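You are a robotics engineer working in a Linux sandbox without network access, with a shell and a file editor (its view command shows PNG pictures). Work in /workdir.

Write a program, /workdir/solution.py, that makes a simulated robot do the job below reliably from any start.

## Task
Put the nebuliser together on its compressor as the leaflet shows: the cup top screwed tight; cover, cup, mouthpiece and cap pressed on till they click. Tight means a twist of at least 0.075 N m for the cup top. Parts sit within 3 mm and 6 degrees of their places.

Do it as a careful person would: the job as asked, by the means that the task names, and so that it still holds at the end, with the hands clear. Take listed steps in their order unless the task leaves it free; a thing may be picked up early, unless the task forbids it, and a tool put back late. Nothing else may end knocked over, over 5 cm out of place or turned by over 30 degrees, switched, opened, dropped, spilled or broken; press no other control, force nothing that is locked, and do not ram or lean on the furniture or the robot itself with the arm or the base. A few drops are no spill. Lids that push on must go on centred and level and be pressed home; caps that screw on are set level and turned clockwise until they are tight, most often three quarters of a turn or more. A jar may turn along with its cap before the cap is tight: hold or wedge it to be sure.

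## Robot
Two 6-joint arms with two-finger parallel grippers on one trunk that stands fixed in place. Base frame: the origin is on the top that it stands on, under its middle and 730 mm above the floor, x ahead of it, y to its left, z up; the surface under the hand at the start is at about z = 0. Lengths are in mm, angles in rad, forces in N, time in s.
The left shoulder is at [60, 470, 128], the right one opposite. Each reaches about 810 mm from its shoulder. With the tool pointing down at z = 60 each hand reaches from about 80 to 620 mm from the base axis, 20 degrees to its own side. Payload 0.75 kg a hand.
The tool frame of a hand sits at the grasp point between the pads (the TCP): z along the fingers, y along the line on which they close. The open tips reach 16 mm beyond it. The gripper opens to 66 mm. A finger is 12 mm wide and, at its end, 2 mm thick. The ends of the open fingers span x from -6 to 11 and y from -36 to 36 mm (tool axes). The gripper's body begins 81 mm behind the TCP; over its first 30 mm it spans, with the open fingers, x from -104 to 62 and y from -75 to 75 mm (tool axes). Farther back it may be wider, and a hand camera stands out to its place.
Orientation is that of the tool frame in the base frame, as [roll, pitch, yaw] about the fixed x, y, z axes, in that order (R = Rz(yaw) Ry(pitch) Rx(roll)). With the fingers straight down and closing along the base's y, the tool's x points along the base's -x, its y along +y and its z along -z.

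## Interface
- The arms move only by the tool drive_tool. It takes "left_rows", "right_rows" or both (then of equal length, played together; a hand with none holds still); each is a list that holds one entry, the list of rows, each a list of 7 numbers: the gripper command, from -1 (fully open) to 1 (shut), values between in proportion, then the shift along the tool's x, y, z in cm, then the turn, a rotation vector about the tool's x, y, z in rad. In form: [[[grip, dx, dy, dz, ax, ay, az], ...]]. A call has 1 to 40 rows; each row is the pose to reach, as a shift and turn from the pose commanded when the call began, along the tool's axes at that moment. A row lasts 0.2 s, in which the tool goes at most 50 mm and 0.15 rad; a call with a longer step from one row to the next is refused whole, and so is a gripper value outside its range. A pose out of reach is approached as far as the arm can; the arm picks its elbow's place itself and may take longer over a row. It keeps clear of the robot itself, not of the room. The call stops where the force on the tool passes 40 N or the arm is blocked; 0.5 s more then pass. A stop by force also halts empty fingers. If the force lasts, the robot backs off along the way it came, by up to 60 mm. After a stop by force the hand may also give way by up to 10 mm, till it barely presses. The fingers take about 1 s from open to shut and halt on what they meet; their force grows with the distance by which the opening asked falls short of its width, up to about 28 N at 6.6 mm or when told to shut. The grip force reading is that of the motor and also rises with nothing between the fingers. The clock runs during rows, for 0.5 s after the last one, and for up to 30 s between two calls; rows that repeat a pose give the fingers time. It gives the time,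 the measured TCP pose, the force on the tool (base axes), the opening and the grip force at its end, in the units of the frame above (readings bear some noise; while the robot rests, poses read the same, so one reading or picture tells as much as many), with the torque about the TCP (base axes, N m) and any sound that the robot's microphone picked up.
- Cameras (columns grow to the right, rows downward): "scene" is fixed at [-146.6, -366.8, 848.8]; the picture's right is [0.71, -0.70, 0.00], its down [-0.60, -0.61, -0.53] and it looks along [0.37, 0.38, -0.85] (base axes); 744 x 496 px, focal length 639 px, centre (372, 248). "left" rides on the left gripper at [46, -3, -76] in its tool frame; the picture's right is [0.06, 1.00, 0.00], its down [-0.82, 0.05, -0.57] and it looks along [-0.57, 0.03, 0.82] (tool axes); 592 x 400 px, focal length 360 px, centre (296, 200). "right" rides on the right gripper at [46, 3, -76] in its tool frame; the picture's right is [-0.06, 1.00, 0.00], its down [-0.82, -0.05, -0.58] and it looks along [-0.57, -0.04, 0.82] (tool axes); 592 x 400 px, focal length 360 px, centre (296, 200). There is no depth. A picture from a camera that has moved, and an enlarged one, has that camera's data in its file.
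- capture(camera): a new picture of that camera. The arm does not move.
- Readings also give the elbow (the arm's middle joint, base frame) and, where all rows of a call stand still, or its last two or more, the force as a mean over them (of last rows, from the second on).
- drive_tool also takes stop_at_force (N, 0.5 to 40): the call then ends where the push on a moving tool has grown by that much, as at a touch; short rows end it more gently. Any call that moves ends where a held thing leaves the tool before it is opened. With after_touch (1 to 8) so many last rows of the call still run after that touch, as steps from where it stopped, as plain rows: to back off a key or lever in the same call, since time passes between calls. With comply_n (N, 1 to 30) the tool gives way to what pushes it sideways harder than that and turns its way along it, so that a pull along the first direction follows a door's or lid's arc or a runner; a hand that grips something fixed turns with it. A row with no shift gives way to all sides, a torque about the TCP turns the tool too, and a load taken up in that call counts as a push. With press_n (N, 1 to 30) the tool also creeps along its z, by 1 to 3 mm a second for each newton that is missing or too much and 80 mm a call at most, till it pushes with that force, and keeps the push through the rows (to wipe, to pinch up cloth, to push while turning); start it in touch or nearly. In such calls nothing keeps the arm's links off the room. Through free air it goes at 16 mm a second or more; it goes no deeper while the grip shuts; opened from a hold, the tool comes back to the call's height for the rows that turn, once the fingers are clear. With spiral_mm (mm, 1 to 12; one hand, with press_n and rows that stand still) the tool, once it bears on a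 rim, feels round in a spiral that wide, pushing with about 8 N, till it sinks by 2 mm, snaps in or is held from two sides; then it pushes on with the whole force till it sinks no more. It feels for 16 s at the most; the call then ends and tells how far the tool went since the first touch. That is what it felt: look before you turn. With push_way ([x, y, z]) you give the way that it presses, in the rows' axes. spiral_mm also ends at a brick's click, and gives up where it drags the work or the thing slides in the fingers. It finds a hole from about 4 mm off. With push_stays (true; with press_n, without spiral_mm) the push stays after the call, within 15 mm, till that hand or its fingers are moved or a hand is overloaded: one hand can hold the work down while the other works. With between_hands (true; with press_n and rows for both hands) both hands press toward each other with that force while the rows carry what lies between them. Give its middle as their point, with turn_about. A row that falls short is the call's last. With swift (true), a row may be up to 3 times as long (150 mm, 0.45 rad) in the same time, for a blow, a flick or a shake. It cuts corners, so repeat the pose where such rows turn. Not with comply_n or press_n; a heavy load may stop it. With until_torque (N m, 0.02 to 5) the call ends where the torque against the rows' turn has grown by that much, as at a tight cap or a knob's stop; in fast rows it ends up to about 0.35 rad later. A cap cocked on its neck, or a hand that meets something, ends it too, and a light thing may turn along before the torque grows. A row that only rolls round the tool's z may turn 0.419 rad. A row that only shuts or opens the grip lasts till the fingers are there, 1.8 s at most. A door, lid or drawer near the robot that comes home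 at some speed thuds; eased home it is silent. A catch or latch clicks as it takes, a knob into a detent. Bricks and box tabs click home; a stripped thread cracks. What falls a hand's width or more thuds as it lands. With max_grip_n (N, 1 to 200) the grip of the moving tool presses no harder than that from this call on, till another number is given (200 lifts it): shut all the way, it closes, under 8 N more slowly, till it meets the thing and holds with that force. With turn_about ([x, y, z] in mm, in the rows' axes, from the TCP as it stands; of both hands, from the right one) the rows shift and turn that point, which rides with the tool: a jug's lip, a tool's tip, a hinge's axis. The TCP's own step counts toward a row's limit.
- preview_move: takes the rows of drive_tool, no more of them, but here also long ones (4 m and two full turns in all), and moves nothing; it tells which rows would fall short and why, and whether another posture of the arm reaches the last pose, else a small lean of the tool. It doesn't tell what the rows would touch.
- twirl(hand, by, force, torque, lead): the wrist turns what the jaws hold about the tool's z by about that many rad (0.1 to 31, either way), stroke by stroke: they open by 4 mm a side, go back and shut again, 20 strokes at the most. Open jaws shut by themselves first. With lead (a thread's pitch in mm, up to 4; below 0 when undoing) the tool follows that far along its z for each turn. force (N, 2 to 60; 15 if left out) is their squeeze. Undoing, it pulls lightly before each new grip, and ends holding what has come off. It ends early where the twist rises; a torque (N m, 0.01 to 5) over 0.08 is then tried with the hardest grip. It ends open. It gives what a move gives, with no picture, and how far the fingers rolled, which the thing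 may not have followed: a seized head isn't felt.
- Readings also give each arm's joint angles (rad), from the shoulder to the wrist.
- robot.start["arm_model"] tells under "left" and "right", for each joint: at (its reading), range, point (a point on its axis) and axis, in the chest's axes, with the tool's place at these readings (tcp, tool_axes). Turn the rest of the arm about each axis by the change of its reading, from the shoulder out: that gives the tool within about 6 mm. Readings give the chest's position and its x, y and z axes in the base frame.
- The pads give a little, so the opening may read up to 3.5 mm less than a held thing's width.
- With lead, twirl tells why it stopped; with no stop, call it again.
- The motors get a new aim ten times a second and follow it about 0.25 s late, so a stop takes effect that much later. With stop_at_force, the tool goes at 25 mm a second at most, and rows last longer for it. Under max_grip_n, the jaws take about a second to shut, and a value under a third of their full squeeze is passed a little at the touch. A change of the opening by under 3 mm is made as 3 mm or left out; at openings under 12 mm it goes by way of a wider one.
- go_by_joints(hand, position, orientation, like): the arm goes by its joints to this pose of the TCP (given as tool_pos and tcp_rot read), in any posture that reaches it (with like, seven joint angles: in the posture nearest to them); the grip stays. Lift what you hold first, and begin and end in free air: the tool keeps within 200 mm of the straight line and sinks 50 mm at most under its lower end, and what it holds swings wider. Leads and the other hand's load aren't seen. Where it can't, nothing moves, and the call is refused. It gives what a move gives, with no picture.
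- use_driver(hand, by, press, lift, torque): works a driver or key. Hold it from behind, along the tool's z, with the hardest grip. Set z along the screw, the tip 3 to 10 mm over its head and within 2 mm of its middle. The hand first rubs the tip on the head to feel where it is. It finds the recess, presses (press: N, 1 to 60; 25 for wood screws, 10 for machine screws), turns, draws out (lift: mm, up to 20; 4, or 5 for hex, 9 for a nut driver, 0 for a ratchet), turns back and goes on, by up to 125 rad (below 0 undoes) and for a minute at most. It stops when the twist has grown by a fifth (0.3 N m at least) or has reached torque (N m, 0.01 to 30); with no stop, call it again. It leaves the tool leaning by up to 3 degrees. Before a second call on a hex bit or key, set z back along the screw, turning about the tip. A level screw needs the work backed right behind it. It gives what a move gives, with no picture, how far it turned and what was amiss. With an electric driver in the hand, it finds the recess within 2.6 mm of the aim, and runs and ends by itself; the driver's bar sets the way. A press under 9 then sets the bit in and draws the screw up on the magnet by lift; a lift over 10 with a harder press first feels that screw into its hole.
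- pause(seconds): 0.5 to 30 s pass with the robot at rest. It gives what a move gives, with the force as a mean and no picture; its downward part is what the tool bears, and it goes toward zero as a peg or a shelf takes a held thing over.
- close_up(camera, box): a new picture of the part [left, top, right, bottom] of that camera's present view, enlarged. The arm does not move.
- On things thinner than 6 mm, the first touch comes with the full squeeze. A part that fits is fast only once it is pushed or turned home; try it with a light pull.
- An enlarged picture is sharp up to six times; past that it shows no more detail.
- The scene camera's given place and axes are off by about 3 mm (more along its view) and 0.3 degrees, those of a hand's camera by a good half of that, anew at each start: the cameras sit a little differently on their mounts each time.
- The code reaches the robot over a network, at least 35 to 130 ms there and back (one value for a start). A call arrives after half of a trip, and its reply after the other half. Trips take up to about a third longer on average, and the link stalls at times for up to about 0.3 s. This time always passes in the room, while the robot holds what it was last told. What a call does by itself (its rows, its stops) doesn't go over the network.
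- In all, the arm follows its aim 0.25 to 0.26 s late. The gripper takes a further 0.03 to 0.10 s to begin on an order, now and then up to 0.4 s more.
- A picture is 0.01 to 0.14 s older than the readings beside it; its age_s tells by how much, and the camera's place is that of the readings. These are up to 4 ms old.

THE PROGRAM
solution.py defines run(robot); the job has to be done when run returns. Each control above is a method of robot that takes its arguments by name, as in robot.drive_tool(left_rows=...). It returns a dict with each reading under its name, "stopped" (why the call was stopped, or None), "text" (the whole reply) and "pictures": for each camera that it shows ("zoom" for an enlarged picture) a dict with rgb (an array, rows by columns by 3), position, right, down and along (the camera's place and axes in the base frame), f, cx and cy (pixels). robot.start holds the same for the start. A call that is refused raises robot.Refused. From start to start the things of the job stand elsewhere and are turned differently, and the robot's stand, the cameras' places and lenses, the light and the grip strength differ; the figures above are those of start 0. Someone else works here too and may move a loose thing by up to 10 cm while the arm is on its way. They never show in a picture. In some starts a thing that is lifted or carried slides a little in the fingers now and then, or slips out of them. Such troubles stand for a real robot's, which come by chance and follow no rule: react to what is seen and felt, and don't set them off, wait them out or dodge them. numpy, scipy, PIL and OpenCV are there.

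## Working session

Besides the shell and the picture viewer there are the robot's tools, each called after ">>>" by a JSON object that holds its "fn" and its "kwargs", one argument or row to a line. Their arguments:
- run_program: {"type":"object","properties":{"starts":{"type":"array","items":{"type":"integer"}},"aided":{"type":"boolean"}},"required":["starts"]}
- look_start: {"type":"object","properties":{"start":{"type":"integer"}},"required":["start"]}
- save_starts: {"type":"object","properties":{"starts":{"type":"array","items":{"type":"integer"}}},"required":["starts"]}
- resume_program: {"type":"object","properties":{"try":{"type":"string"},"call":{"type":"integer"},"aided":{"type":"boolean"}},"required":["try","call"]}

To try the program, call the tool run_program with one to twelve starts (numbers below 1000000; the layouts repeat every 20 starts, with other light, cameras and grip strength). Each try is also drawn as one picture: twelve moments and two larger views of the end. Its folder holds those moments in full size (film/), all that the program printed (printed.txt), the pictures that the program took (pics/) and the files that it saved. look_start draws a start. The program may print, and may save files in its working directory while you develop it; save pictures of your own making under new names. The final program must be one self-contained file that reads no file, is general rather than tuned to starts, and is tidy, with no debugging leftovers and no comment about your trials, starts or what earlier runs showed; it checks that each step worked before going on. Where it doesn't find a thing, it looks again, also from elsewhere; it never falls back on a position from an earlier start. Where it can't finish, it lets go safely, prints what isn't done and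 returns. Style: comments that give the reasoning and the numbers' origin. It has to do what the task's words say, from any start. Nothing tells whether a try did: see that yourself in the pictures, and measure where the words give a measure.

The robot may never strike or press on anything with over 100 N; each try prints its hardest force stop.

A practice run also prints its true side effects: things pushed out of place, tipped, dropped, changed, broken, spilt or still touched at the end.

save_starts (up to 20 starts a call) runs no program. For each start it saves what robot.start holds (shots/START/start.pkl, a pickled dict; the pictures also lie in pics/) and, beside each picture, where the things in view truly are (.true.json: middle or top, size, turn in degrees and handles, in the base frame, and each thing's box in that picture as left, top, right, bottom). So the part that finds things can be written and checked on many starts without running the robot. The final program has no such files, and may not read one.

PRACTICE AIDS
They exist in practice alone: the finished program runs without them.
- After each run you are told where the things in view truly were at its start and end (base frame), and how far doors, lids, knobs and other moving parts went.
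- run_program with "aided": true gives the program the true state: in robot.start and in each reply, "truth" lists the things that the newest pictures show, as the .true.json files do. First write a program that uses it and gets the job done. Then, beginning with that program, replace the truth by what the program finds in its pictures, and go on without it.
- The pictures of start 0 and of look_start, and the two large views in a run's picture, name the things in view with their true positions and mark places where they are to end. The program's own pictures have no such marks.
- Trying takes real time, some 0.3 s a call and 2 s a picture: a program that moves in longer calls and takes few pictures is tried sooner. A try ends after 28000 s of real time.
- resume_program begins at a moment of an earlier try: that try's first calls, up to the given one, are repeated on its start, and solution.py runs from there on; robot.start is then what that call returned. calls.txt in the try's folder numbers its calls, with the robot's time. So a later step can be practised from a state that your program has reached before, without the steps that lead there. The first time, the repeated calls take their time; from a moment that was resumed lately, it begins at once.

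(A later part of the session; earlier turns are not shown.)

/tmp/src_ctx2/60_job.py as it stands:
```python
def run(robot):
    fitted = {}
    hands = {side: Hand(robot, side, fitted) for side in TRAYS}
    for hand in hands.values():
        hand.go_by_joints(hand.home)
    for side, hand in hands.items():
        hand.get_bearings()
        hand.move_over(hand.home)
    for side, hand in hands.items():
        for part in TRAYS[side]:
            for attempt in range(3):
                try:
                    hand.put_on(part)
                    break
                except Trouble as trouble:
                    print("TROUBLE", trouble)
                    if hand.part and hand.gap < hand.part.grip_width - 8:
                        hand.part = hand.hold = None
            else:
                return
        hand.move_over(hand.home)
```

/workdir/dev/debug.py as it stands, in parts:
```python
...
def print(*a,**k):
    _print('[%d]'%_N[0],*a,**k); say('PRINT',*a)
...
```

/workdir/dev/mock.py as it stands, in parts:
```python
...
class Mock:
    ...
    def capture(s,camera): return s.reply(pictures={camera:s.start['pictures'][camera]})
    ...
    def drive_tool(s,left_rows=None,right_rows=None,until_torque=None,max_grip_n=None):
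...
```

```bash
cd /workdir && cat > solution.py <<'E'
import numpy as np
from scipy.spatial.transform import Rotation
def run(robot):
    r=robot.pause(seconds=0.5)
    R=Rotation.from_euler('xyz',r['right_tcp_rot']).as_matrix()
    robot.capture(camera='right')
    def go(g,dz):
        r=robot.drive_tool(right_rows=[[[g,*(R.T@[0,0,dz/10]).tolist(),0,0,0]]*3])
        print(g,dz,r['right_tool_pos'],r['right_force'],r['right_finger_gap'],[(t['name'][:3],t['centre'][2]) for t in r.get('truth') or [] if t['name'] in('cup top','mouthpiece')],[l for l in r['text'].splitlines() if 'heard' in l])
    for k in range(16): go(1,2.5)
    go(-1,0)
E
```

```text
(no output)
```

>>> {"fn": "resume_program", "kwargs": {
  "try": "026_start53",
  "call": 431,
  "aided": true
}}

```text
start 53: the program ran to its end; ended at 634 s after 19 calls; force stops 0; side effects: none; picture: runs/027_start53/film.png
truly, at the start (base frame, mm): nebuliser compressor middle [161.0, -63.0, 49.0], turned -66.0 degrees; air filter middle [187.0, 175.0, 15.0], turned -97.0 degrees; baffle middle [297.0, 247.0, 29.0], turned -97.0 degrees; filter cover middle [202.0, 258.0, 18.0], turned -97.0 degrees; nebuliser cup middle [285.0, 168.0, 32.0], turned -97.0 degrees; cup top middle [295.0, -262.0, 27.0], turned -77.0 degrees; mouthpiece middle [276.0, -353.0, 29.0], turned -77.0 degrees; valve cap middle [192.0, -278.0, 12.0], turned -72.0 degrees; nebuliser leaflet middle [517.0, -111.0, 133.0], turned -94.0 degrees; filter tray middle [244.0, 210.0, 7.0], turned -97.0 degrees; mouthpiece tray middle [257.0, -312.0, 7.0], turned -77.0 degrees
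truly, at the end (base frame, mm): nebuliser compressor middle [162.0, -69.0, 49.0], turned -72.0 degrees; baffle middle [174.0, -107.0, 134.0], turned -139.0 degrees; filter cover middle [153.0, -24.0, 94.0], turned -126.0 degrees; nebuliser cup middle [174.0, -107.0, 112.0], turned -130.0 degrees; cup top middle [174.0, -107.0, 151.0], turned 158.0 degrees; mouthpiece middle [143.0, -93.0, 183.0], turned -69.0 degrees; valve cap middle [192.0, -278.0, 12.0], turned -72.0 degrees; filter tray middle [244.0, 210.0, 7.0], turned -97.0 degrees; mouthpiece tray middle [258.0, -311.0, 7.0], turned -77.0 degrees; nebuliser leaflet middle [517.0, -111.0, 133.0], turned -94.0 degrees
1 2.5 [173.1, -98.2, 214.8] [-0.1, -1.6, -3.8] 20.4 [('cup', 152.0), ('mou', 181.0)] []
1 2.5 [172.8, -99.4, 215.0] [-0.6, -2.5, -7.0] 20.4 [('cup', 152.0), ('mou', 182.0)] []
1 2.5 [172.2, -99.9, 215.5] [-1.6, -4.4, -8.5] 20.4 [('cup', 152.0), ('mou', 182.0)] []
1 2.5 [171.7, -100.5, 215.7] [-2.6, -5.0, -11.1] 20.4 [('cup', 152.0), ('mou', 182.0)] []
1 2.5 [171.4, -101.0, 216.0] [-1.8, -6.3, -13.3] 20.4 [('cup', 153.0), ('mou', 182.0)] []
1 2.5 [171.4, -101.6, 216.2] [-3.2, -8.4, -15.9] 20.4 [('cup', 153.0), ('mou', 183.0)] []
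1 2.5 [171.2, -103.2, 216.5] [-3.4, -11.7, -18.0] 20.4 [('cup', 151.0), ('mou', 183.0)] []
1 2.5 [171.0, -102.7, 220.5] [-2.2, -8.8, -11.0] 20.4 [('cup', 151.0), ('mou', 187.0)] []
1 2.5 [171.0, -102.3, 224.2] [-1.5, -8.3, -11.4] 20.4 [('cup', 151.0), ('mou', 191.0)] []
1 2.5 [171.3, -101.9, 226.6] [-2.8, -5.3, -8.8] 20.4 [('cup', 151.0), ('mou', 194.0)] ['heard: pop']
1 2.5 [171.7, -100.3, 230.9] [-0.6, -2.0, -5.3] 20.4 [('cup', 151.0), ('mou', 198.0)] []
1 2.5 [171.9, -99.5, 233.5] [-1.1, -2.9, -5.9] 20.4 [('cup', 151.0), ('mou', 201.0)] []
1 2.5 [172.0, -99.7, 235.6] [-1.2, -1.4, -7.2] 20.4 [('cup', 151.0), ('mou', 203.0)] []
1 2.5 [171.7, -99.5, 238.6] [-0.5, -2.5, -5.5] 20.4 [('cup', 151.0), ('mou', 206.0)] []
1 2.5 [171.9, -99.6, 241.1] [-1.4, -2.1, -5.7] 20.4 [('cup', 151.0), ('mou', 208.0)] []
1 2.5 [171.7, -99.3, 243.9] [-0.2, -3.7, -7.5] 20.4 [('cup', 151.0), ('mou', 211.0)] []
-1 0 [172.6, -99.6, 245.0] [-0.5, -4.6, -6.3] 65.9 [('cup', 151.0), ('mou', 183.0)] []
```

```bash
cd /workdir && wc -l src/*.py && cat src/40_arm.py src/50_hand.py
```

```text
  167 src/10_geometry.py
  126 src/20_things.py
  261 src/30_vision.py
  298 src/40_arm.py
  515 src/50_hand.py
  112 src/60_job.py
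 1479 total
# ------------------------------------------------------------------ the arms

TIPS = np.array([3.0, 0.0, 15.0])    # between the fingertips, in the tool's frame
# Torque per rad of lag, shoulder to wrist, in N mm.
STIFFNESS = np.array([43, 265, 227, 10, 37, 10]) * 1e3


def hand_at(tips, heading, lean):
    """The tool's pose with the fingers pointing down, leaning toward heading.

    They close level and across the heading; the camera looks along it.
    """
    down = pose(np.diag([-1.0, 1.0, -1.0]))
    return shifted(*tips) @ turned(z=heading) @ down @ turned(y=-lean) @ shifted(*-TIPS)


def camera_of(picture):
    axes = np.array([picture["right"], picture["down"], picture["along"]]).T
    return pose(Rotation.from_matrix(axes).as_matrix(), picture["position"])


class Arm:
    """One arm.  Poses passed in and out are true ones, as far as calibrated.

    self.errors holds what calibrate() finds: six joint offsets, the bending
    of three links under their weight, and the camera's shift and turn.
    """

    def __init__(self, robot, side):
        self.robot, self.side = robot, side
        model = robot.start["arm_model"][side]
        chest = pose(np.transpose(robot.start["chest axes"]), robot.start["chest position"])
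        self.joints = [k for k, (low, high) in enumerate(model["range"]) if high > low]
        self.axes = np.array(model["axis"])[self.joints] @ chest[:3, :3].T
        self.pivots = carried(chest, model["point"])[self.joints]
        self.rest = np.array(model["at"])[self.joints]
        self.limits = np.array(model["range"])[self.joints].T
        tool_axes = Rotation.from_matrix(np.transpose(model["tool_axes"])).as_matrix()
        self.rest_tool = chest @ pose(tool_axes, model["tcp"])
        self.shoulder = self.pivots[1]
        self.wrist = carried(inv(self.rest_tool), self.pivots[4])     # in the tool's frame
        self.errors = np.zeros(15)
        self.opening = WIDE
        self.play = np.zeros(6)      # where each joint is in its friction band, -1 to 1
        self.read(robot.start)
        # The commanded pose, from which rows count; a stop leaves it in doubt.
        self.aim, self.aim_known = self.reading, False
        # Where the fingertips show tells how the camera truly sits on its mount.
        picture = robot.start["pictures"][side]
        self.mount = inv(self.reading) @ camera_of(picture)
        tips = fit([View(picture, self.mount)], FINGERTIPS, np.eye(4), 5, np.eye(4),
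                   [2, 2, 2, 1e-4, 1e-4, 1e-4])
        if tips.support > 0.45:
            self.mount = inv(tips.pose) @ self.mount

    # kinematics

    def chain(self, angles):
        """The tool's pose at these joint angles, and the Jacobian."""
        link, axes, pivots = np.eye(4), [], []
        for axis, pivot, angle in zip(self.axes, self.pivots, angles - self.rest):
            axes.append(link[:3, :3] @ axis)
            pivots.append(carried(link, pivot))
            link = link @ shifted(*pivot) @ turned(*axis * angle) @ shifted(*-pivot)
        tool = link @ self.rest_tool
        return tool, np.c_[np.cross(axes, tool[:3, 3] - pivots), axes].T

    def unchain(self, goal, angles):
        """The joint angles near those given that bring the tool to goal."""
        for _ in range(40):
            tool, jacobian = self.chain(angles)
            change = np.linalg.lstsq(jacobian, difference(goal, tool), rcond=None)[0]
            angles = angles + change / max(1, abs(change).max() / 0.4)
            if abs(change).max() < 1e-6:
                return angles
        raise Trouble(f"a pose is out of the {self.side} arm's reach")

    def misreading(self, angles, errors):
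        """By how much the true joint angles exceed those read."""
        lever = -self.chain(angles)[1][2]      # of a weight at the tool, about each joint
        upper, fore, hand = errors[6:9]
        return errors[:6] + lever * [0, upper / 400, fore / 300, hand / 200, hand / 200, 0]

    def true_tool(self, angles, errors):
        return self.chain(angles + self.misreading(angles, errors))[0]

    def true_mount(self, errors):
        return shifted(*errors[9:12]) @ self.mount @ turned(*errors[12:])

    @property
    def tool(self):
        return self.true_tool(self.angles, self.errors)

    def stretch(self, goal):
        """The distance from the shoulder to the wrist; 606 mm is a straight arm."""
        return norm(carried(goal, self.wrist) - self.shoulder)

    def bearing(self, point):
        return np.arctan2(point[1] - self.shoulder[1], point[0] - self.shoulder[0])

    def solve(self, goal, near=None):
        """The readings at which the tool is truly at goal, elbow up."""
        if near is None:
            swing = self.bearing(carried(goal, self.wrist)) - self.bearing(self.pivots[4])
            near = self.rest.copy()
            near[0] += swing * self.axes[0, 2]
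            near[5] += heading_of(inv(self.chain(near)[0]) @ goal) * self.roll_sense
            angles = wrapped(self.unchain(goal, near))
        else:
            angles = self.unchain(goal, near)
        rough = angles - self.misreading(angles, self.errors)
        return angles - self.misreading(rough, self.errors)

    @property
    def roll_sense(self):
        """1 if the last joint counts up as the tool turns about its z, else -1."""
        return np.sign(self.axes[5] @ self.rest_tool[:3, 2])

    def reaches(self, goal, stretch=575):
        """Whether goal is well away from joint limits, a straight arm and a straight wrist."""
        if not 170 < self.stretch(goal) < stretch:
            return False
        try:
            angles = self.solve(goal)
        except Trouble:
            return False
        low, high = self.limits
        return angles[4] > 0.45 and (angles > low + 0.12).all() and (angles < high - 0.12).all()

    # moving

    def read(self, reply):
        turn = Rotation.from_euler("xyz", reply[f"{self.side}_tcp_rot"]).as_matrix()
        self.reading = pose(turn, reply[f"{self.side}_tool_pos"])
        # The pose is given more finely than the angles are.
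        self.angles = self.unchain(self.reading,
                                   np.array(reply[f"{self.side}_joint angles"])[self.joints])
        self.gap = reply[f"{self.side}_finger_gap"]
        self.force = np.array(reply[f"{self.side}_force"])

    def drive(self, aims, **options):
        """Command these poses, one a row; tells why the call stopped, if it did."""
        rows = []
        for aim in aims:
            change = inv(self.aim) @ aim
            rows.append([1 - 2 * self.opening / WIDE, *change[:3, 3] / 10, *turn_of(change)])
        reply = self.robot.drive_tool(**{f"{self.side}_rows": [np.array(rows).tolist()]}, **options)
        self.read(reply)
        stopped = reply["stopped"]
        # An overload after the last row is not reported, but the push is gone.
        if not stopped and self.reading[2, 3] - aims[-1][2, 3] > 25 and self.force[2] < 8:
            stopped = "the hand gave way under an overload"
        self.aim = self.reading if stopped else aims[-1]
        self.aim_known &= not stopped
        return stopped

    def grip(self, opening, **options):
        self.opening = float(np.clip(opening, 0, WIDE))
        self.drive([self.aim] * 3, **options)

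    def sag_and_band(self, angles):
        """The middle and half width of the band by which each joint trails its aim.

        Measured by moving the joints to and fro; at the shoulder both grow
        with the lever of the arm's weight.
        """
        out = norm((carried(self.chain(angles)[0], self.wrist) - self.shoulder)[:2])
        return (np.array([0, 4 - 0.05 * out, -8, 0, -1, 0]) / 1000,
                np.array([0, 0.027 * out, 6.5, 0, 0, 0]) / 1000)

    def go_by_joints(self, goal):
        """A rough move through free air, after which the commanded pose is known."""
        like = np.zeros(7)
        like[self.joints] = self.solve(goal)
        aim = self.chain(like[self.joints])[0]
        self.read(self.robot.go_by_joints(
            hand=self.side, position=aim[:3, 3].tolist(), like=like.tolist(),
            orientation=Rotation.from_matrix(aim[:3, :3]).as_euler("xyz").tolist()))
        self.aim, self.aim_known = aim, True

    def follow(self, path, keep_push=False, **options):
        """Go through these joint angles, a row each, leading the joints by their lag."""
        aims, before = [], self.angles
        lead = self.unchain(self.aim, before) - before
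        for angles in path:
            sag, band = self.sag_and_band(angles)
            play = np.clip(self.play + (angles - before) / 0.002, -1, 1)
            lead += ((play - self.play) * band if keep_push
                     else np.clip(sag + play * band - lead, -0.015, 0.015))
            aims.append(self.chain(angles + lead)[0])
            before, self.play = angles, play
        for first in range(0, len(aims), 20):      # 20 rows stay under half a turn
            stopped = self.drive(aims[first:first + 20], **options)
            if stopped:
                return stopped
        return None

    def travel(self, goal, pace=30.0):
        """Go to goal in a straight line, to within a few mm, pace mm a row.

        The hand turns as the joints would, which keeps them within their limits.
        """
        start, end = self.angles, self.solve(goal)
        marks = [self.chain(angles)[0] for angles in np.linspace(start, end, 9)]
        here, there = marks[0][:3, 3], marks[-1][:3, 3]
        turning = 8 * max(norm(turn_of(inv(one) @ other)) for one, other in zip(marks, marks[1:]))
        # Easing in and out makes the longest row half as long again as the mean.
        count = int(1.5 * max(norm(there - here) / pace, turning / 0.12)) + 2
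        path = []
        for share in np.r_[1:count + 1, count] / count:
            eased = share * share * (3 - 2 * share)
            angles = start + (end - start) * eased
            path.append(self.unchain(pose(self.chain(angles)[0][:3, :3],
                                          here + (there - here) * eased), angles))
        stopped = self.follow(path)
        if stopped:
            raise Trouble(stopped)

    def nudge(self, goal, push=0.0):
        """Shift the aim by what is missing to a nearby goal, and press push N harder down.

        Shoulder and elbow turn back only with a jerk, across their friction
        band, so the other joints stand in for them where little is missing.
        """
        start = self.angles
        band = self.sag_and_band(start)[1]
        jacobian = self.chain(start)[1]
        # A degree of tilt is about as bad as a millimetre aside, a jerk half as bad.
        weighted = jacobian * np.c_[[1, 1, 0.5, 50, 50, 50]]
        wanted = weighted @ (self.solve(goal, start) - start)
        missing = min((np.linalg.lstsq(weighted * [1, *used, 1, 1, 1], wanted, rcond=None)[0]
                       for used in product((1, 0), repeat=2)),
                      key=lambda turns: norm(weighted @ turns - wanted)
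                      + (turns * self.play < -1e-6) @ np.array([0, 0.55, 0.35, 0, 0, 0]))
        way = np.where(abs(missing) > 0.0015, np.sign(missing), self.play)
        change = missing + (way - self.play) * band - push * jacobian[2] / STIFFNESS
        aimed = self.unchain(self.aim, start)
        count = 1 + int(abs(missing).max() / 0.02)
        self.play = way
        return self.drive([self.chain(aimed + change - missing * k / count)[0]
                           for k in range(count - 1, -1, -1)])

    def settle(self, goal):
        """Come down to goal, with the fingertips to within about a millimetre.

        Only part of what is missing is made good each time, to average out jitter.
        """
        if carried(self.tool, TIPS)[2] - carried(goal, TIPS)[2] > 8:
            self.travel(shifted(z=5) @ goal, 12)
        for _ in range(6):
            missing = carried(goal, TIPS) - carried(self.tool, TIPS)
            if norm(missing[:2]) < 1 and abs(missing[2]) < 1:
                break
            self.nudge(shifted(*-0.3 * missing) @ goal)

    # seeing

    def look(self, around=None):
        """A view from the hand's camera, enlarged on some points if they are given."""
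        camera = self.tool @ self.true_mount(self.errors)
        if around is None:
            picture = self.robot.capture(camera=self.side)["pictures"][self.side]
        else:
            whole = View(self.robot.start["pictures"][self.side], camera)
            pixels = np.clip(whole.pixels(around), 0, whole.size)
            # Enlarging more than four times only spreads the edges' grain.
            half = whole.size / 2 * np.clip((np.ptp(pixels, axis=0) / whole.size).max(), 0.25, 1)
            middle = np.clip((pixels.min(0) + pixels.max(0)) / 2, half, whole.size - half)
            box = [int(round(edge)) for edge in (*middle - half, *middle + half)]
            picture = self.robot.close_up(camera=self.side, box=box)["pictures"]["zoom"]
        return View(picture, camera, [(fingers(self.gap), self.tool)])

    def calibrate(self, sightings):
        """Fit self.errors to (angles, compressor's pose in the camera's frame) pairs.

        The compressor stands level on the table.  Returned are its pose and
        each sighting's misfit, in standard deviations.
        """
        # The likely sizes of the errors, after the robot's description.
        likely = np.r_[[1.5 * DEG] * 3, [3 * DEG] * 3, [0.5 * DEG] * 3, [0.5] * 3, [0.2 * DEG] * 3]
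        deck = shifted(z=DECK)

        def standing(values):
            return shifted(*values[15:17]) @ turned(z=values[17])

        def misfits(values):
            errors = values[:15] * likely
            misses = [difference(self.true_tool(angles, errors) @ self.true_mount(errors)
                                 @ seen @ deck, standing(values) @ deck)
                      / np.repeat([0.3, 0.15 * DEG], 3) for angles, seen in sightings]
            return np.r_[np.ravel(misses), values[:15]]

        angles, seen = sightings[-1]
        guess = self.chain(angles)[0] @ self.mount @ seen
        best = least_squares(misfits, np.r_[np.zeros(15), guess[:2, 3], heading_of(guess)],
                             loss="soft_l1", f_scale=2.0, x_scale="jac")
        self.errors = best.x[:15] * likely
        return standing(best.x), abs(best.fun[:-15]).reshape(-1, 6).max(1)
# ----------------------------------------------------------- handling things

# Points on the hand's outside, in the tool's frame: the face and the back of
# the gripper's body, the camera, and the outer corners of the shut fingers.
BODY = np.array([(x, y, z) for x in np.linspace(-104, 62, 9) for y in steps(75, 18.75)
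                 for z in (-81, -111)]
                + [(x, y, z) for x, z in ((40, -68), (75, -85)) for y in steps(25, 12.5)])
< truncated lines 314-528 >
            found = fit([view], part.shape, grid[merit.argmax()] @ guess, 1.5, guess, slack)
            if found.support > best.support + 0.04:
                best = found
            if best.support > 0.85:
                break
        if not part.round:
            spun = best_spin(view, field, part, best.pose)
            best = fit([view], part.shape, spun, 1.0, spun, slack)
        return best

    def approach(self, part):
        """Bring the open fingers round the part; returns the two stances of its plan."""
        above = part.height - part.grip_height
        for _ in range(5):       # it may be moved while the hand is on its way
            self.opening = WIDE
            if part not in self.loose:
                self.seek(part)
            picking, placing = self.plan(part)
            before = self.loose.pop(part)
            self.move_over(self.grasp(part, before, picking) @ shifted(24, 0, -above - 35))
            self.spot([part], before[:3, 3], 40)
            stands = self.loose.get(part)
            if stands is not None and norm(difference(stands, before)[:3]) < 12:
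                if abs(difference(stands, before)[5]) > 10 * DEG:
                    continue     # it is turned otherwise than it seemed from afar
                goal = self.grasp(part, stands, picking)
                self.opening = part.opening
                self.travel(shifted(z=above + 8) @ goal)
                self.settle(goal)
                found = self.measure(part, stands, 3, [2, 2, 1, 0.003, 0.003, 0.05])
                say("at grasp", found.support, difference(found.pose, stands)[:3])
                if found.support > 0.5:
                    self.loose[part] = found.pose
                    self.settle(self.grasp(part, found.pose, picking))
                    return picking, placing
            self.loose.clear()   # whoever moved it may have moved its neighbours too
        raise Trouble(f"the {part.name} does not stay where it was seen")

    def take_hold(self, part, at):
        for _ in range(2):
            self.grip(part.grip_width + 5)       # in two stages, so as to meet it slowly
            self.grip(0, max_grip_n=200)
            say("gap", self.gap)
            width = self.gap + 1.5               # the pads give by 1.5 mm
            if abs(width - part.grip_width) < 3:
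                self.part, self.hold = part, inv(self.tool) @ at
                return
            self.grip(part.opening)
            if width < part.grip_width:
                break
            self.settle(shifted(z=2) @ self.tool)      # the tips have caught a wider piece below
        raise Trouble(f"the fingers closed to {width:.0f} mm on the {part.name}")

    def pick(self, part):
        picking, placing = self.approach(part)
        self.origin = self.loose.pop(part)
        if part.round:           # its frame is chosen so that the hand ends up as planned
            turn = heading_of(self.compressor @ part.seat) - placing.heading + picking.heading
            self.origin = self.origin @ turned(z=turn - heading_of(self.origin))
        self.take_hold(part, self.origin)
        self.travel(shifted(z=25) @ self.tool, 8)      # slowly: some parts stand on pegs

    def check_hold(self):
        """Measure how the part sits in the fingers now; it may have slid or swung in them."""
        part, expected = self.part, self.tool @ self.hold
        if self.gap < part.grip_width - 8:
            raise Trouble(f"the {part.name} has slipped out of the fingers")
        pads = self.tool @ shifted(*TIPS)
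        swung = [pads @ turned(y=angle * DEG) @ inv(pads) @ expected
                 for angle in (6, -6, 12, -12, 18, -18, 25, -25)]
        found = self.measure(part, expected, 6, [1, 1, 0.7, 0.02, 0.02, 0.02], swung)
        say("hold", found.support, difference(found.pose, expected) / [1, 1, 1, DEG, DEG, DEG], "grip point", carried(inv(self.tool) @ found.pose, (0, 0, part.grip_height)), self.gap)
        if found.support < 0.5:
            raise Trouble(f"the {part.name} does not show in the fingers as it should")
        self.hold = inv(self.tool) @ found.pose

    def follow_spout(self):
        """Note how far a part with a spout has rolled between the fingers under a push.

        Returns the move of the tool that makes up for it.
        """
        if not self.part or self.part.round:
            return np.eye(4)
        before, expected = self.hold, self.tool @ self.hold
        found = self.measure(self.part, expected, 5, [1, 1, 1.5, 0.03, 0.03, 0.03])
        rolled = heading_of(inv(expected) @ found.pose)
        say("   roll", found.support, rolled / DEG)
        if found.support > 0.6:      # it rolls by a degree or so at a time; more is a false fit
            self.hold = before @ turned(z=np.clip(rolled, -1.5 * DEG, 1.5 * DEG))
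        return before @ inv(self.hold)

    # putting together

    def offset(self, seat):
        """Where the held part's foot is, in its seat's frame."""
        return (inv(seat) @ self.tool @ self.hold)[:3, 3]

    def holding_at(self, seat, height):
        return seat @ shifted(z=height) @ inv(self.hold)

    def line_up(self):
        """Bring the held part just over its counterpart; returns its seat."""
        part = self.part
        over = self.holding_at(self.compressor @ part.seat, part.meets + 22)
        # A hand that leans looks out over the compressor, unless it stands back.
        back = -160 * over[:2, 2] * (over[2, 2] > -np.cos(15 * DEG))
        self.move_over(shifted(*back) @ over)
        seat = self.seat_of(part)
        if back.any():
            self.travel(over)
        self.nudge(self.holding_at(seat, part.meets + 14))
        self.check_hold()
        if not self.reaches(self.holding_at(seat, part.meets + 14), 590):
            raise Trouble(f"the {part.name} has swung too far in the fingers")
        self.nudge(self.holding_at(seat, part.meets + 9))
        return seat

    def lower(self, seat):
        """Go down in small steps, centring the part, until it rests; returns its height."""
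        stalls = 0
        x, y, height = self.offset(seat)
        while stalls < 3 and height > -2:
            # Only part of the miss is made good in a step, to average out jitter.
            stopped = self.nudge(self.holding_at(seat @ shifted(0.4 * x, 0.4 * y), height - 2))
            if stopped:
                raise Trouble(stopped)
            say("   step", self.offset(seat), tilt_of(inv(seat) @ self.tool @ self.hold) / DEG, self.force)
            stalls = stalls + 1 if height - self.offset(seat)[2] < 0.7 else 0
            if height < 10:
                self.follow_spout()
            x, y, height = self.offset(seat)
        return height

    def press(self, part, limit, travel):
        """Push straight down, harder and harder: till it clicks, to limit N, or for travel mm."""
        start, aims, sunk, gain = self.tool, [], 0.0, 0.0
        while (part not in self.progress.fast and self.force[2] < limit and sunk < travel
               and len(aims) < 30):
            aims.append(self.aim)
            # A part that yields is followed down, or the wrist would swing and cock it.
            if self.nudge(shifted(z=-sunk - np.clip(0.6 * gain, 0, 1)) @ start, push=1.8):
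                aims = []        # the stop has taken the push off
                break
            say("   press", difference(self.tool, start)[:3], self.force)
            gain = start[2, 3] - self.tool[2, 3] - sunk
            sunk += gain
            start = start @ self.follow_spout()
        if aims:
            self.drive([shifted(z=-sunk * k / len(aims)) @ aim for k, aim in enumerate(aims[::-1], 1)])

    def let_go(self):
        part, self.part = self.part, None
        self.nudge(self.tool, push=-5.0)       # or the hand would spring down on opening
        self.grip(part.grip_width + 12)
        self.travel(shifted(z=part.height - part.grip_height + 15) @ self.tool, 12)
        self.opening = WIDE

    def put_back(self):
        """Set the held part down where it was taken from."""
        self.move_over(self.holding_at(self.origin, 30))
        with suppress(Trouble):
            self.check_hold()
        self.lower(self.origin)
        self.loose[self.part] = self.origin
        self.let_go()

    def push_in(self, seat):
        """Lower the held part, press one that clicks, and let go; False if it lands on a rim."""
        part = self.progress.seating = self.part
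        height = self.lower(seat)
        say("lowered", height)
        if height > part.meets - 4:
            return False
        self.fitted[part] = part.seat @ shifted(z=max(height, 0))
        if part.fit == "click":
            # Leaning fingers slide off sideways, and sooner.
            self.press(part, part.push * self.hold[2, 2] ** 2, max(height, 0) + 4)
        elif part.fit == "loose":
            self.progress.fast.add(part)
        say("end", self.offset(seat), part in self.progress.fast)
        self.let_go()
        return True

    def place(self):
        # If it keeps landing on the rim, the measurement is a little off: feel around.
        for aside in ((0, 0), (0, 0), (0, 1.5), (0, -1.5), (1.5, 0), (-1.5, 0)):
            if self.push_in(shifted(*aside) @ self.line_up()):
                return
        raise Trouble(f"the {self.part.name} does not go onto its seat")

    def straighten(self, part, off):
        """Take hold of a part that sits off its seat by so much, and steer it in."""
        seat = self.compressor @ part.seat
        for stance in self.placings(part):
            goal = seat @ off @ inv(seat) @ self.grasp(part, seat, stance)
            if self.reaches(goal):
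                self.opening = part.opening
                self.move_over(shifted(z=part.height - part.grip_height + 10) @ goal)
                self.settle(goal)
                self.take_hold(part, seat @ off)
                for _ in range(2):
                    self.nudge(self.holding_at(seat, off[2, 3]))
                if not self.push_in(seat):
                    self.let_go()
                return

    def inspect(self, part):
        """Look at a part on the compressor; returns its pose in its seat's frame."""
        middle = carried(self.compressor @ part.seat, (0, 0, part.height / 2))
        self.opening = WIDE
        for aside in (0, -35, 35):
            goal = self.viewpoint(middle, 45, self.bearing(middle) + aside * DEG, 20 * DEG)
            if goal is None:
                continue
            self.move_over(goal)
            seat = self.seat_of(part)
            found = self.measure(part, seat @ inv(part.seat) @ self.fitted[part], 5,
                                 [0.7, 0.7, 3, 0.02, 0.02, 0.1], [seat])
            off = inv(seat) @ found.pose
            say("inspect", part.name, found.support, off[:3, 3], turn_of(off) / DEG)
            if found.support > 0.5:
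                self.fitted[part] = part.seat @ shifted(z=max(off[2, 3], 0))
                return off
        del self.fitted[part]
        raise Trouble(f"the {part.name} is not to be seen on its seat")

    def press_home(self, part):
        """Push on the part's top with both fingertips, which cannot slide there."""
        top = carried(self.compressor @ self.fitted[part], (0, 0, part.height))
        for lean in np.arange(5, 50, 4) * DEG:
            # Leaning fingertips touch with their edge, 4.5 mm from their middle.
            goal = hand_at(top, self.bearing(top), lean) @ shifted(-4.5, 0, -1)
            if self.reaches(shifted(z=25) @ goal):
                break
        self.opening = part.press_gap
        self.move_over(shifted(z=20) @ goal)
        self.settle(shifted(z=2) @ goal)
        for _ in range(3):
            self.nudge(shifted(z=-1) @ goal)
        self.press(part, 34, self.fitted[part][2, 3] - part.seat[2, 3] + 4)    # 25 N and friction
        self.travel(shifted(z=20) @ goal, 12)

    def strokes(self, part):
        """How the hand can go far round the part, as upright as may be: start, turn, lean."""
        at = self.compressor @ self.fitted[part]
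        headings = self.bearing(at[:3, 3]) - steps(150, 10) * DEG
        for lean in np.arange(0, 40, 5) * DEG:
            # With the tool's axis on the part's, an upright hand only has to roll.
            poses = [self.grasp(part, at, (heading, lean)) @ shifted(x=2.5) for heading in headings]
            free = [self.reaches(goal, 565 if lean else 585) and self.clearance(goal, part) > 8
                    for goal in poses]
            runs = [list(run) for good, run in groupby(range(len(poses)), free.__getitem__) if good]
            longest = max(runs, key=len, default=[])
            if len(longest) > (8 if lean else 20):
                return poses[longest[0]], (len(longest) - 1) * 10 * DEG, lean
        raise Trouble(f"there is no room to turn the {part.name}")

    def twist(self, axis, turns, **options):
        """Turn clockwise to each of turns in a row: about an upright axis, or else the tool's."""
        path = [self.angles]
        for turn in turns:
            path.append(self.angles + np.eye(6)[5] * turn * self.roll_sense if axis is None else
                        self.solve(axis @ turned(z=-turn) @ inv(axis) @ self.tool, path[-1]))
        return self.follow(path[1:], keep_push=True, **options)

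    def screw(self, part):
        """Turn the part clockwise, stroke by stroke, until it withstands a twist."""
        first, stroke, lean = self.strokes(part)
        axis = self.compressor @ part.seat if lean else None
        self.opening, tight = WIDE, False
        self.move_over(shifted(z=14) @ first)
        for _ in range(int(6 * np.pi / stroke) + 1):     # the thread takes one and a half turns
            self.settle(first)
            self.grip(part.grip_width + 5)
            self.grip(0, max_grip_n=12)          # so light a grip slips before the thread can strip
            self.nudge(self.tool, push=4.0)      # the thread takes only under a push
            start = self.tool
            if self.twist(axis, np.arange(0.04, stroke, 0.04), until_torque=0.12):
                # The wrist's spring makes 0.25 N m of 0.025 rad.
                before = self.tool
                self.twist(axis, [0.025] * 4)
                say("twist", difference(self.tool, before)[5] * 1000)
                tight = abs(difference(self.tool, before)[5]) < 0.012
            say("stroke", stroke, lean, self.gap, carried(inv(self.compressor @ part.seat) @ self.tool, TIPS), difference(self.tool, start)[:3], self.force)
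            first = shifted(z=np.clip(self.tool[2, 3] - start[2, 3], -0.5 * stroke, 0)) @ first
            self.nudge(self.tool, push=-5.0)
            self.grip(WIDE)
            if tight:
                self.progress.fast.add(part)
                self.fitted[part] = part.seat
                return
            self.travel(shifted(z=14) @ self.tool)
            self.travel(shifted(z=14) @ first)
```

```bash
cd /workdir && cat src/60_job.py src/20_things.py; cat build.sh dev/debug.py dev/ed.py
```

```text
# ------------------------------------------------------------------- the job

def askew(part, off):
    """The angle by which a part at that pose in its seat's frame is off."""
    return tilt_of(off) if part.round else norm(turn_of(off))


class Job:
    """The leaflet's steps, shared out between the two hands."""

    ATTEMPTS = 5

    def __init__(self, robot):
        self.troubles = (Trouble, robot.Refused)
        self.progress = Progress()
        self.hands = [Hand(robot, side, self.progress) for side in TRAYS]
        self.busy = None

    def use(self, hand):
        """Give the middle of the table to one hand; the other one waits at home."""
        if self.busy not in (None, hand):
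            self.busy.move_over(self.busy.home)
        self.busy = hand
        if hand and hand.compressor is None:
            hand.get_bearings()
        return hand

    def forget_compressor(self):
        for hand in self.hands:
            hand.compressor = None

    def bring(self, part):
        hand = self.use(next(hand for hand in self.hands if part in TRAYS[hand.side]))
        self.progress.fast.discard(part)
        hand.pick(part)
        hand.place()

    def finisher(self, part):
        """The hand to check and fasten a part: an outstretched arm sees and presses badly."""
        seat = (self.use(self.busy).compressor @ part.seat)[:2, 3]
        if norm(seat - self.busy.shoulder[:2]) < 525:
            return self.busy
        return self.use(min(self.hands, key=lambda hand: norm(seat - hand.shoulder[:2])))

    def put_on(self, part):
        """Do one step of the leaflet, or what is left of it, and check the result."""
        if part not in self.progress.fitted:
            self.bring(part)
        hand = self.finisher(part)
        off = hand.inspect(part)
        # A part that is pressed or turned while cocked only wedges.
        if askew(part, off) > 4 * DEG and (part.fit == "loose" or part not in self.progress.fast) \
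                or part.fit == "loose" and off[2, 3] > 2:
            hand.straighten(part, off)
            off = hand.inspect(part)
        if part not in self.progress.fast:
            if part.fit == "screw":
                hand.screw(part)
                self.forget_compressor()       # the last twist shifts it by a mm or two
            else:
                hand.press_home(part)
            if part not in self.progress.fast:
                raise Trouble("it is on its seat, but not fast")
            off = self.use(hand).inspect(part)
        if norm(off[:3, 3]) > 3 or askew(part, off) > 6 * DEG:
            if part.fit == "screw":
                self.progress.fast.discard(part)
            raise Trouble(f"it sits {norm(off[:3, 3]):.1f} mm and "
                          f"{askew(part, off) / DEG:.0f} degrees off its place")
        self.progress.fitted[part] = part.seat
        self.progress.checked.add(part)

    def free_hand(self):
        """Put back what the working hand still holds, and open it."""
        hand = self.busy
        part = hand.part
        if part and part not in self.progress.fitted and hand.gap > part.grip_width - 8:
            hand.put_back()
        hand.part = None
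        hand.grip(hand.gap + 14)

    def step(self, part):
        """Try a step until it has worked; False if it does not."""
        for _ in range(self.ATTEMPTS):
            try:
                self.put_on(part)
                say("DONE", part.name)
                return True
            except self.troubles as trouble:
                print(f"With the {part.name}: {trouble}")
                with suppress(*self.troubles):
                    self.free_hand()
                if isinstance(trouble, Displaced):
                    self.forget_compressor()
        return False

    def run(self):
        for hand in self.hands:
            hand.go_by_joints(hand.home)
        left_over = list(dropwhile(self.step, LEAFLET_ORDER))
        with suppress(*self.troubles):
            self.use(None)
        if left_over:
            print("Not done:", ", ".join(part.name for part in left_over))
        else:
            print("The nebuliser is put together.")


def run(robot):
    Job(robot).run()
# ---------------------------------------------------------------- the things
# All dimensions are measured on enlarged pictures.  A thing's frame has its
# origin in the middle of its foot, with z up.  The compressor's x runs from
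# the filter socket toward the air outlet; its labelled front faces -y.

SOCKET = dict(x=-44.8, y=4.9)
OUTLET = dict(x=39.9, y=0.0)
DECK = 80.0          # height of the compressor's top
SPIGOT = 98.0        # height of the air outlet's tip
CORNER = (63.6, 43.6)    # centre of a rounded corner of the housing
TRAY = 4.0           # height of a tray's floor
TRAY_RIM = 14.0
WIDE = 66.0          # the gripper's full opening


def housing():
    """168 x 128 mm, with corners of radius 20.4 and a top edge of radius 5."""
    quarter = np.linspace(0, np.pi / 2, 9)
    profile = [(20.4, 20.0)] + [(15.4 + 5 * np.cos(a), DECK - 5 + 5 * np.sin(a)) for a in quarter]
    return np.array([(sx * (CORNER[0] + r * np.cos(a)), sy * (CORNER[1] + r * np.sin(a)), z)
                     for (r, z), a, sx, sy in product(profile, quarter, (-1, 1), (-1, 1))])


def spout():
    """The mouthpiece's spout: three ovals on a line along -y, 29 mm over its foot."""
    across, up, _ = circle(1.0, 0.0).T
    return np.vstack([np.c_[half_width * across, np.full(len(up), -out), 29 + half_height * up]
                      for out, half_width, half_height in ((10, 8.8, 7.5), (40, 12.5, 8), (58, 13, 7.3))])


COMPRESSOR = Shape([housing(),
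                    lathed((14, 80), (14, 90.8), (12.8, 92), **SOCKET),
                    lathed((13, 80), (13, 84), **OUTLET),
                    lathed((6, 84), (6, 96.5), (4.5, 98), **OUTLET)],
                   rings=[circle(10, 92, **SOCKET)], above=30)

# The finger on the tool's +y side with the gripper shut: blade and knuckle.
FINGER = np.array([[(x, y, 16) for x in (-2.5, 7.5) for y in (0, 2)]
                   + [(x, y, -38) for x in (-22, 19) for y in (4.5, 24)],
                   [(x, y, -43) for x in (-24, 25) for y in (5, 26)]
                   + [(x, y, -62) for x in (-30, 35) for y in (6, 26)]], float)


def fingers(gap):
    return Shape([(body + (0, gap / 2, 0)) * (1, side, 1) for body in FINGER for side in (1, -1)])


# The last 20 mm of that finger, more exactly, with the gripper wide open.
BLADE = np.array([(x, y, 16) for x in (-1.8, 8.1) for y in (32.7, 34.7)]
                 + [(x, y, -4) for x in (-8.3, 12.2) for y in (34.4, 42.7)])
FINGERTIPS = Shape([BLADE, BLADE * (1, -1, 1)], above=-3)


@dataclass(eq=False)
class Part:
    name: str
    shape: Shape
    colour: str
    height: float
    radius: float         # at its widest
    grip_height: float    # where the fingertips take it
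    grip_width: float
    seat: np.ndarray      # its place in the compressor's frame
    meets: float          # this far over the seat its foot meets its counterpart
    fit: str              # "loose", "click" or "screw"
    press_gap: float = 0.0    # opened so far, the fingertips can bear on its top
    push: float = 20.0        # the most to push it with while held: fingers slide from 20 N on
    round: bool = True

    @property
    def opening(self):
        return min(WIDE, self.grip_width + 18)


FILTER = Part(
    "air filter", Shape([lathed((8.5, 0), (9.5, 1), (9.5, 21), (8.5, 22))]),
    "white", 22, 9.5, 16, 19, shifted(**SOCKET, z=80), 12, "loose")
COVER = Part(
    "filter cover", Shape([lathed((16.9, 0), (17, 26), (16, 27))]),
    "blue", 27, 17, 15, 34, shifted(**SOCKET, z=80), 12, "click", 14)
CUP = Part(
    "cup", Shape([lathed((11, 0), (11, 17)), lathed((11, 17), (21, 24), (21, 56))],
                 rings=[circle(18.5, 56)] + [circle(21, mark) for mark in (30, 35, 40)]),
    "clear", 56, 21, 42, 42, shifted(**OUTLET, z=84), 14, "click", 37.5)
BAFFLE = Part(
    "baffle", Shape([lathed((9.5, 0), (9.5, 24), (6, 27)), lathed((6, 27), (6, 48.5), (4.5, 50))]),
    "teal", 50, 9.5, 40, 12, shifted(**OUTLET, z=109), 21, "loose")
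CUP_TOP = Part(
    "cup top", Shape([lathed((24.4, 0), (24.5, 15), (11, 26)),
                      lathed((11, 26), (11, 44.8), (9.8, 46))], rings=[circle(8, 46)]),
    "blue", 46, 24.5, 7, 49, shifted(**OUTLET, z=128), 12, "screw")
MOUTHPIECE = Part(
    "mouthpiece", Shape([lathed((14, 0), (14, 40)), lathed((11, 40), (11, 49), (10, 50)), spout()],
                        rings=[circle(8, 50)]),
    "white", 50, 14, 45, 22, shifted(**OUTLET, z=156), 18, "click", 16,
    push=31, round=False)     # sliding fingers come to bear on its shoulder
CAP = Part(
    "valve cap", Shape([lathed((14, 0), (14, 14), (13, 15))]),
    "orange", 15, 14, 7, 28, shifted(**OUTLET, z=196), 10, "click", 13)

LEAFLET_ORDER = (FILTER, COVER, CUP, BAFFLE, CUP_TOP, MOUTHPIECE, CAP)
TRAYS = {"left": (FILTER, COVER, CUP, BAFFLE), "right": (CUP_TOP, MOUTHPIECE, CAP)}


class Progress:
    """How far the job has got; both hands share this."""

    def __init__(self):
        self.fitted = {}         # the parts that are on the compressor, with their poses on it
        self.fast = set()        # those that have clicked, are tight, or need neither
        self.checked = set()     # those that have been seen to sit home
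        self.seating = None      # the part that was last set on

    def hear(self, text):
        """A click may come late, even as the fingers open."""
        if self.seating and self.seating.fit == "click" and re.search("heard:.*(snap|click)", text):
            self.fast.add(self.seating)

    def shape(self, but=None):
        """The compressor with what is on it; parts not yet checked only hide edges."""
        placed = {part: (part.shape, at) for part, at in self.fitted.items() if part is not but}
        bare = COMPRESSOR, np.eye(4)
        shape = Shape.joined(bare, *[placed[part] for part in placed if part in self.checked])
        shape.solids = Shape.joined(bare, *placed.values()).solids
        return shape

#!/bin/bash
cd /workdir
if [ $# -gt 0 ]; then cat src/[0-9]*.py "$@" > solution.py; else cat src/[0-9]*.py | grep -v '^ *say(' > solution.py; fi
python3 -c "import solution"


# ======================= DEBUG TAIL =======================
import pickle as _pk, time as _time, traceback as _tb
_SPY=[]; _LOG=[]; _FITS=[]; _N=[0]
class _Spy:
    def __init__(s,robot): s._r=robot; s.start=robot.start; s.Refused=robot.Refused; s.last=robot.start; s.t=0; s.truth={}; _SPY.append(s)
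    def __getattr__(s,name):
        f=getattr(s._r,name)
        def g(**kw):
            r=f(**kw); _N[0]+=1
            _LOG.append((name,kw,{k:v for k,v in r.items() if k!='pictures'}))
            for p in r.get('pictures',{}).values(): p['n']=_N[0]
            if 'time' in r: s.last=r; s.t=r['time']
            if r.get('truth'): s.truth={**getattr(s,'truth',{}),**{t['name']:t for t in r['truth']}}
            extra=[l for l in r['text'].splitlines() if not l.startswith(('time','left_','right_','chest','left joints','right joints','taken','stops so far')) and 'times; it has' not in l]
            if extra: say('   !!',name,extra)
            return r
        return g
_vi=View.__init__
def _vinit(s,picture,camera,screens=()):
    _vi(s,picture,camera,screens); s.picture=picture
    if 'n' in picture: _VIEWS[picture['n']]=(camera,s.screens); _PICS[picture['n']]={**picture,'rgb':cv2.imencode('.png',picture['rgb'])[1]}
View.__init__=_vinit
_fit=fit
def overlay(v,shape,at):
    im=cv2.resize(v.picture['rgb'],None,fx=1.5,fy=1.5,interpolation=cv2.INTER_CUBIC)
    for p in (v.pixels(carried(at,v.edges(shape,at)[0]))+.5)*1.5-.5:
        cv2.circle(im,tuple(np.round(p*8).astype(int)),7,(255,0,0),-1,cv2.LINE_AA,3)
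    return im
def fit(views,shape,guess,reach,expected,slack):
    r=_fit(views,shape,guess,reach,expected,slack)
    name=next((p.name.replace(' ','') for p in LEAFLET_ORDER if p.shape is shape),'comp')
    for v in views:
        im=overlay(v,shape,r.pose); cv2.putText(im,'%.2f'%r.support,(5,50),0,.8,(255,255,0),2)
        key=(v.picture.get('n',0),name)
        if r.support>=_BEST.get(key,0): _BEST[key]=r.support; cv2.imwrite('o%04d_%s.jpg'%key,im[:,:,::-1])
        _PICS[key[0]]={**v.picture,'rgb':cv2.imencode('.png',v.picture['rgb'])[1]} if key[0] not in _PICS else _PICS[key[0]]
    _FITS.append(dict(name=name,views=[(v.picture.get('n',0),v.camera,[(s.solids,a) for s,a in v.screens]) for v in views],guess=guess,reach=reach,expected=expected,slack=slack,pose=r.pose,support=r.support))
    return r
_VIEWS={}; _BEST={}; _PICS={}
_SAY=[]; _print=print
def say(*a):
    _SAY.append(' '.join(str(x) for x in ['[%d]'%_N[0],*[np.round(x,2) if isinstance(x,(np.ndarray,float)) else x for x in a]]))
    open('say.txt','w').write('\n'.join(_SAY)+'\n')
def print(*a,**k):
    _print('[%d]'%_N[0],*a,**k); say('PRINT',*a)
_run=run
def run(robot):
    np.set_printoptions(suppress=True,linewidth=200,precision=2)
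    t=_time.process_time(); w=_time.time()
    try: _run(_Spy(robot))
    except Exception: _tb.print_exc(file=__import__('sys').stdout)
    _pk.dump(dict(log=_LOG,fits=_FITS,pics=_PICS,views={n:(n,c,[(s.solids,a) for s,a in S]) for n,(c,S) in _VIEWS.items()},start=_SPY[0].start),open('log.pkl','wb'))
    print('cpu %.0f wall %.0f'%(_time.process_time()-t,_time.time()-w))
def truth(*names,camera='scene'):
    r=_SPY[0].capture(camera=camera)
    return [(t['name'],t['centre'],t['yaw'],t['tilt']) for t in r.get('truth',[]) if t['name'] in names]
import re
def sub(f,a,b,n=1):
    p='/workdir/'+f; s=open(p).read()
    assert s.count(a)>=1,('missing',a)
    assert n==0 or s.count(a)==n,('count',s.count(a),a)
    open(p,'w').write(s.replace(a,b))
def between(f,a,b,new):
    p='/workdir/'+f; s=open(p).read(); i=s.index(a); j=s.index(b,i+1) if b else len(s)
    open(p,'w').write(s[:i]+new+s[j:])
```

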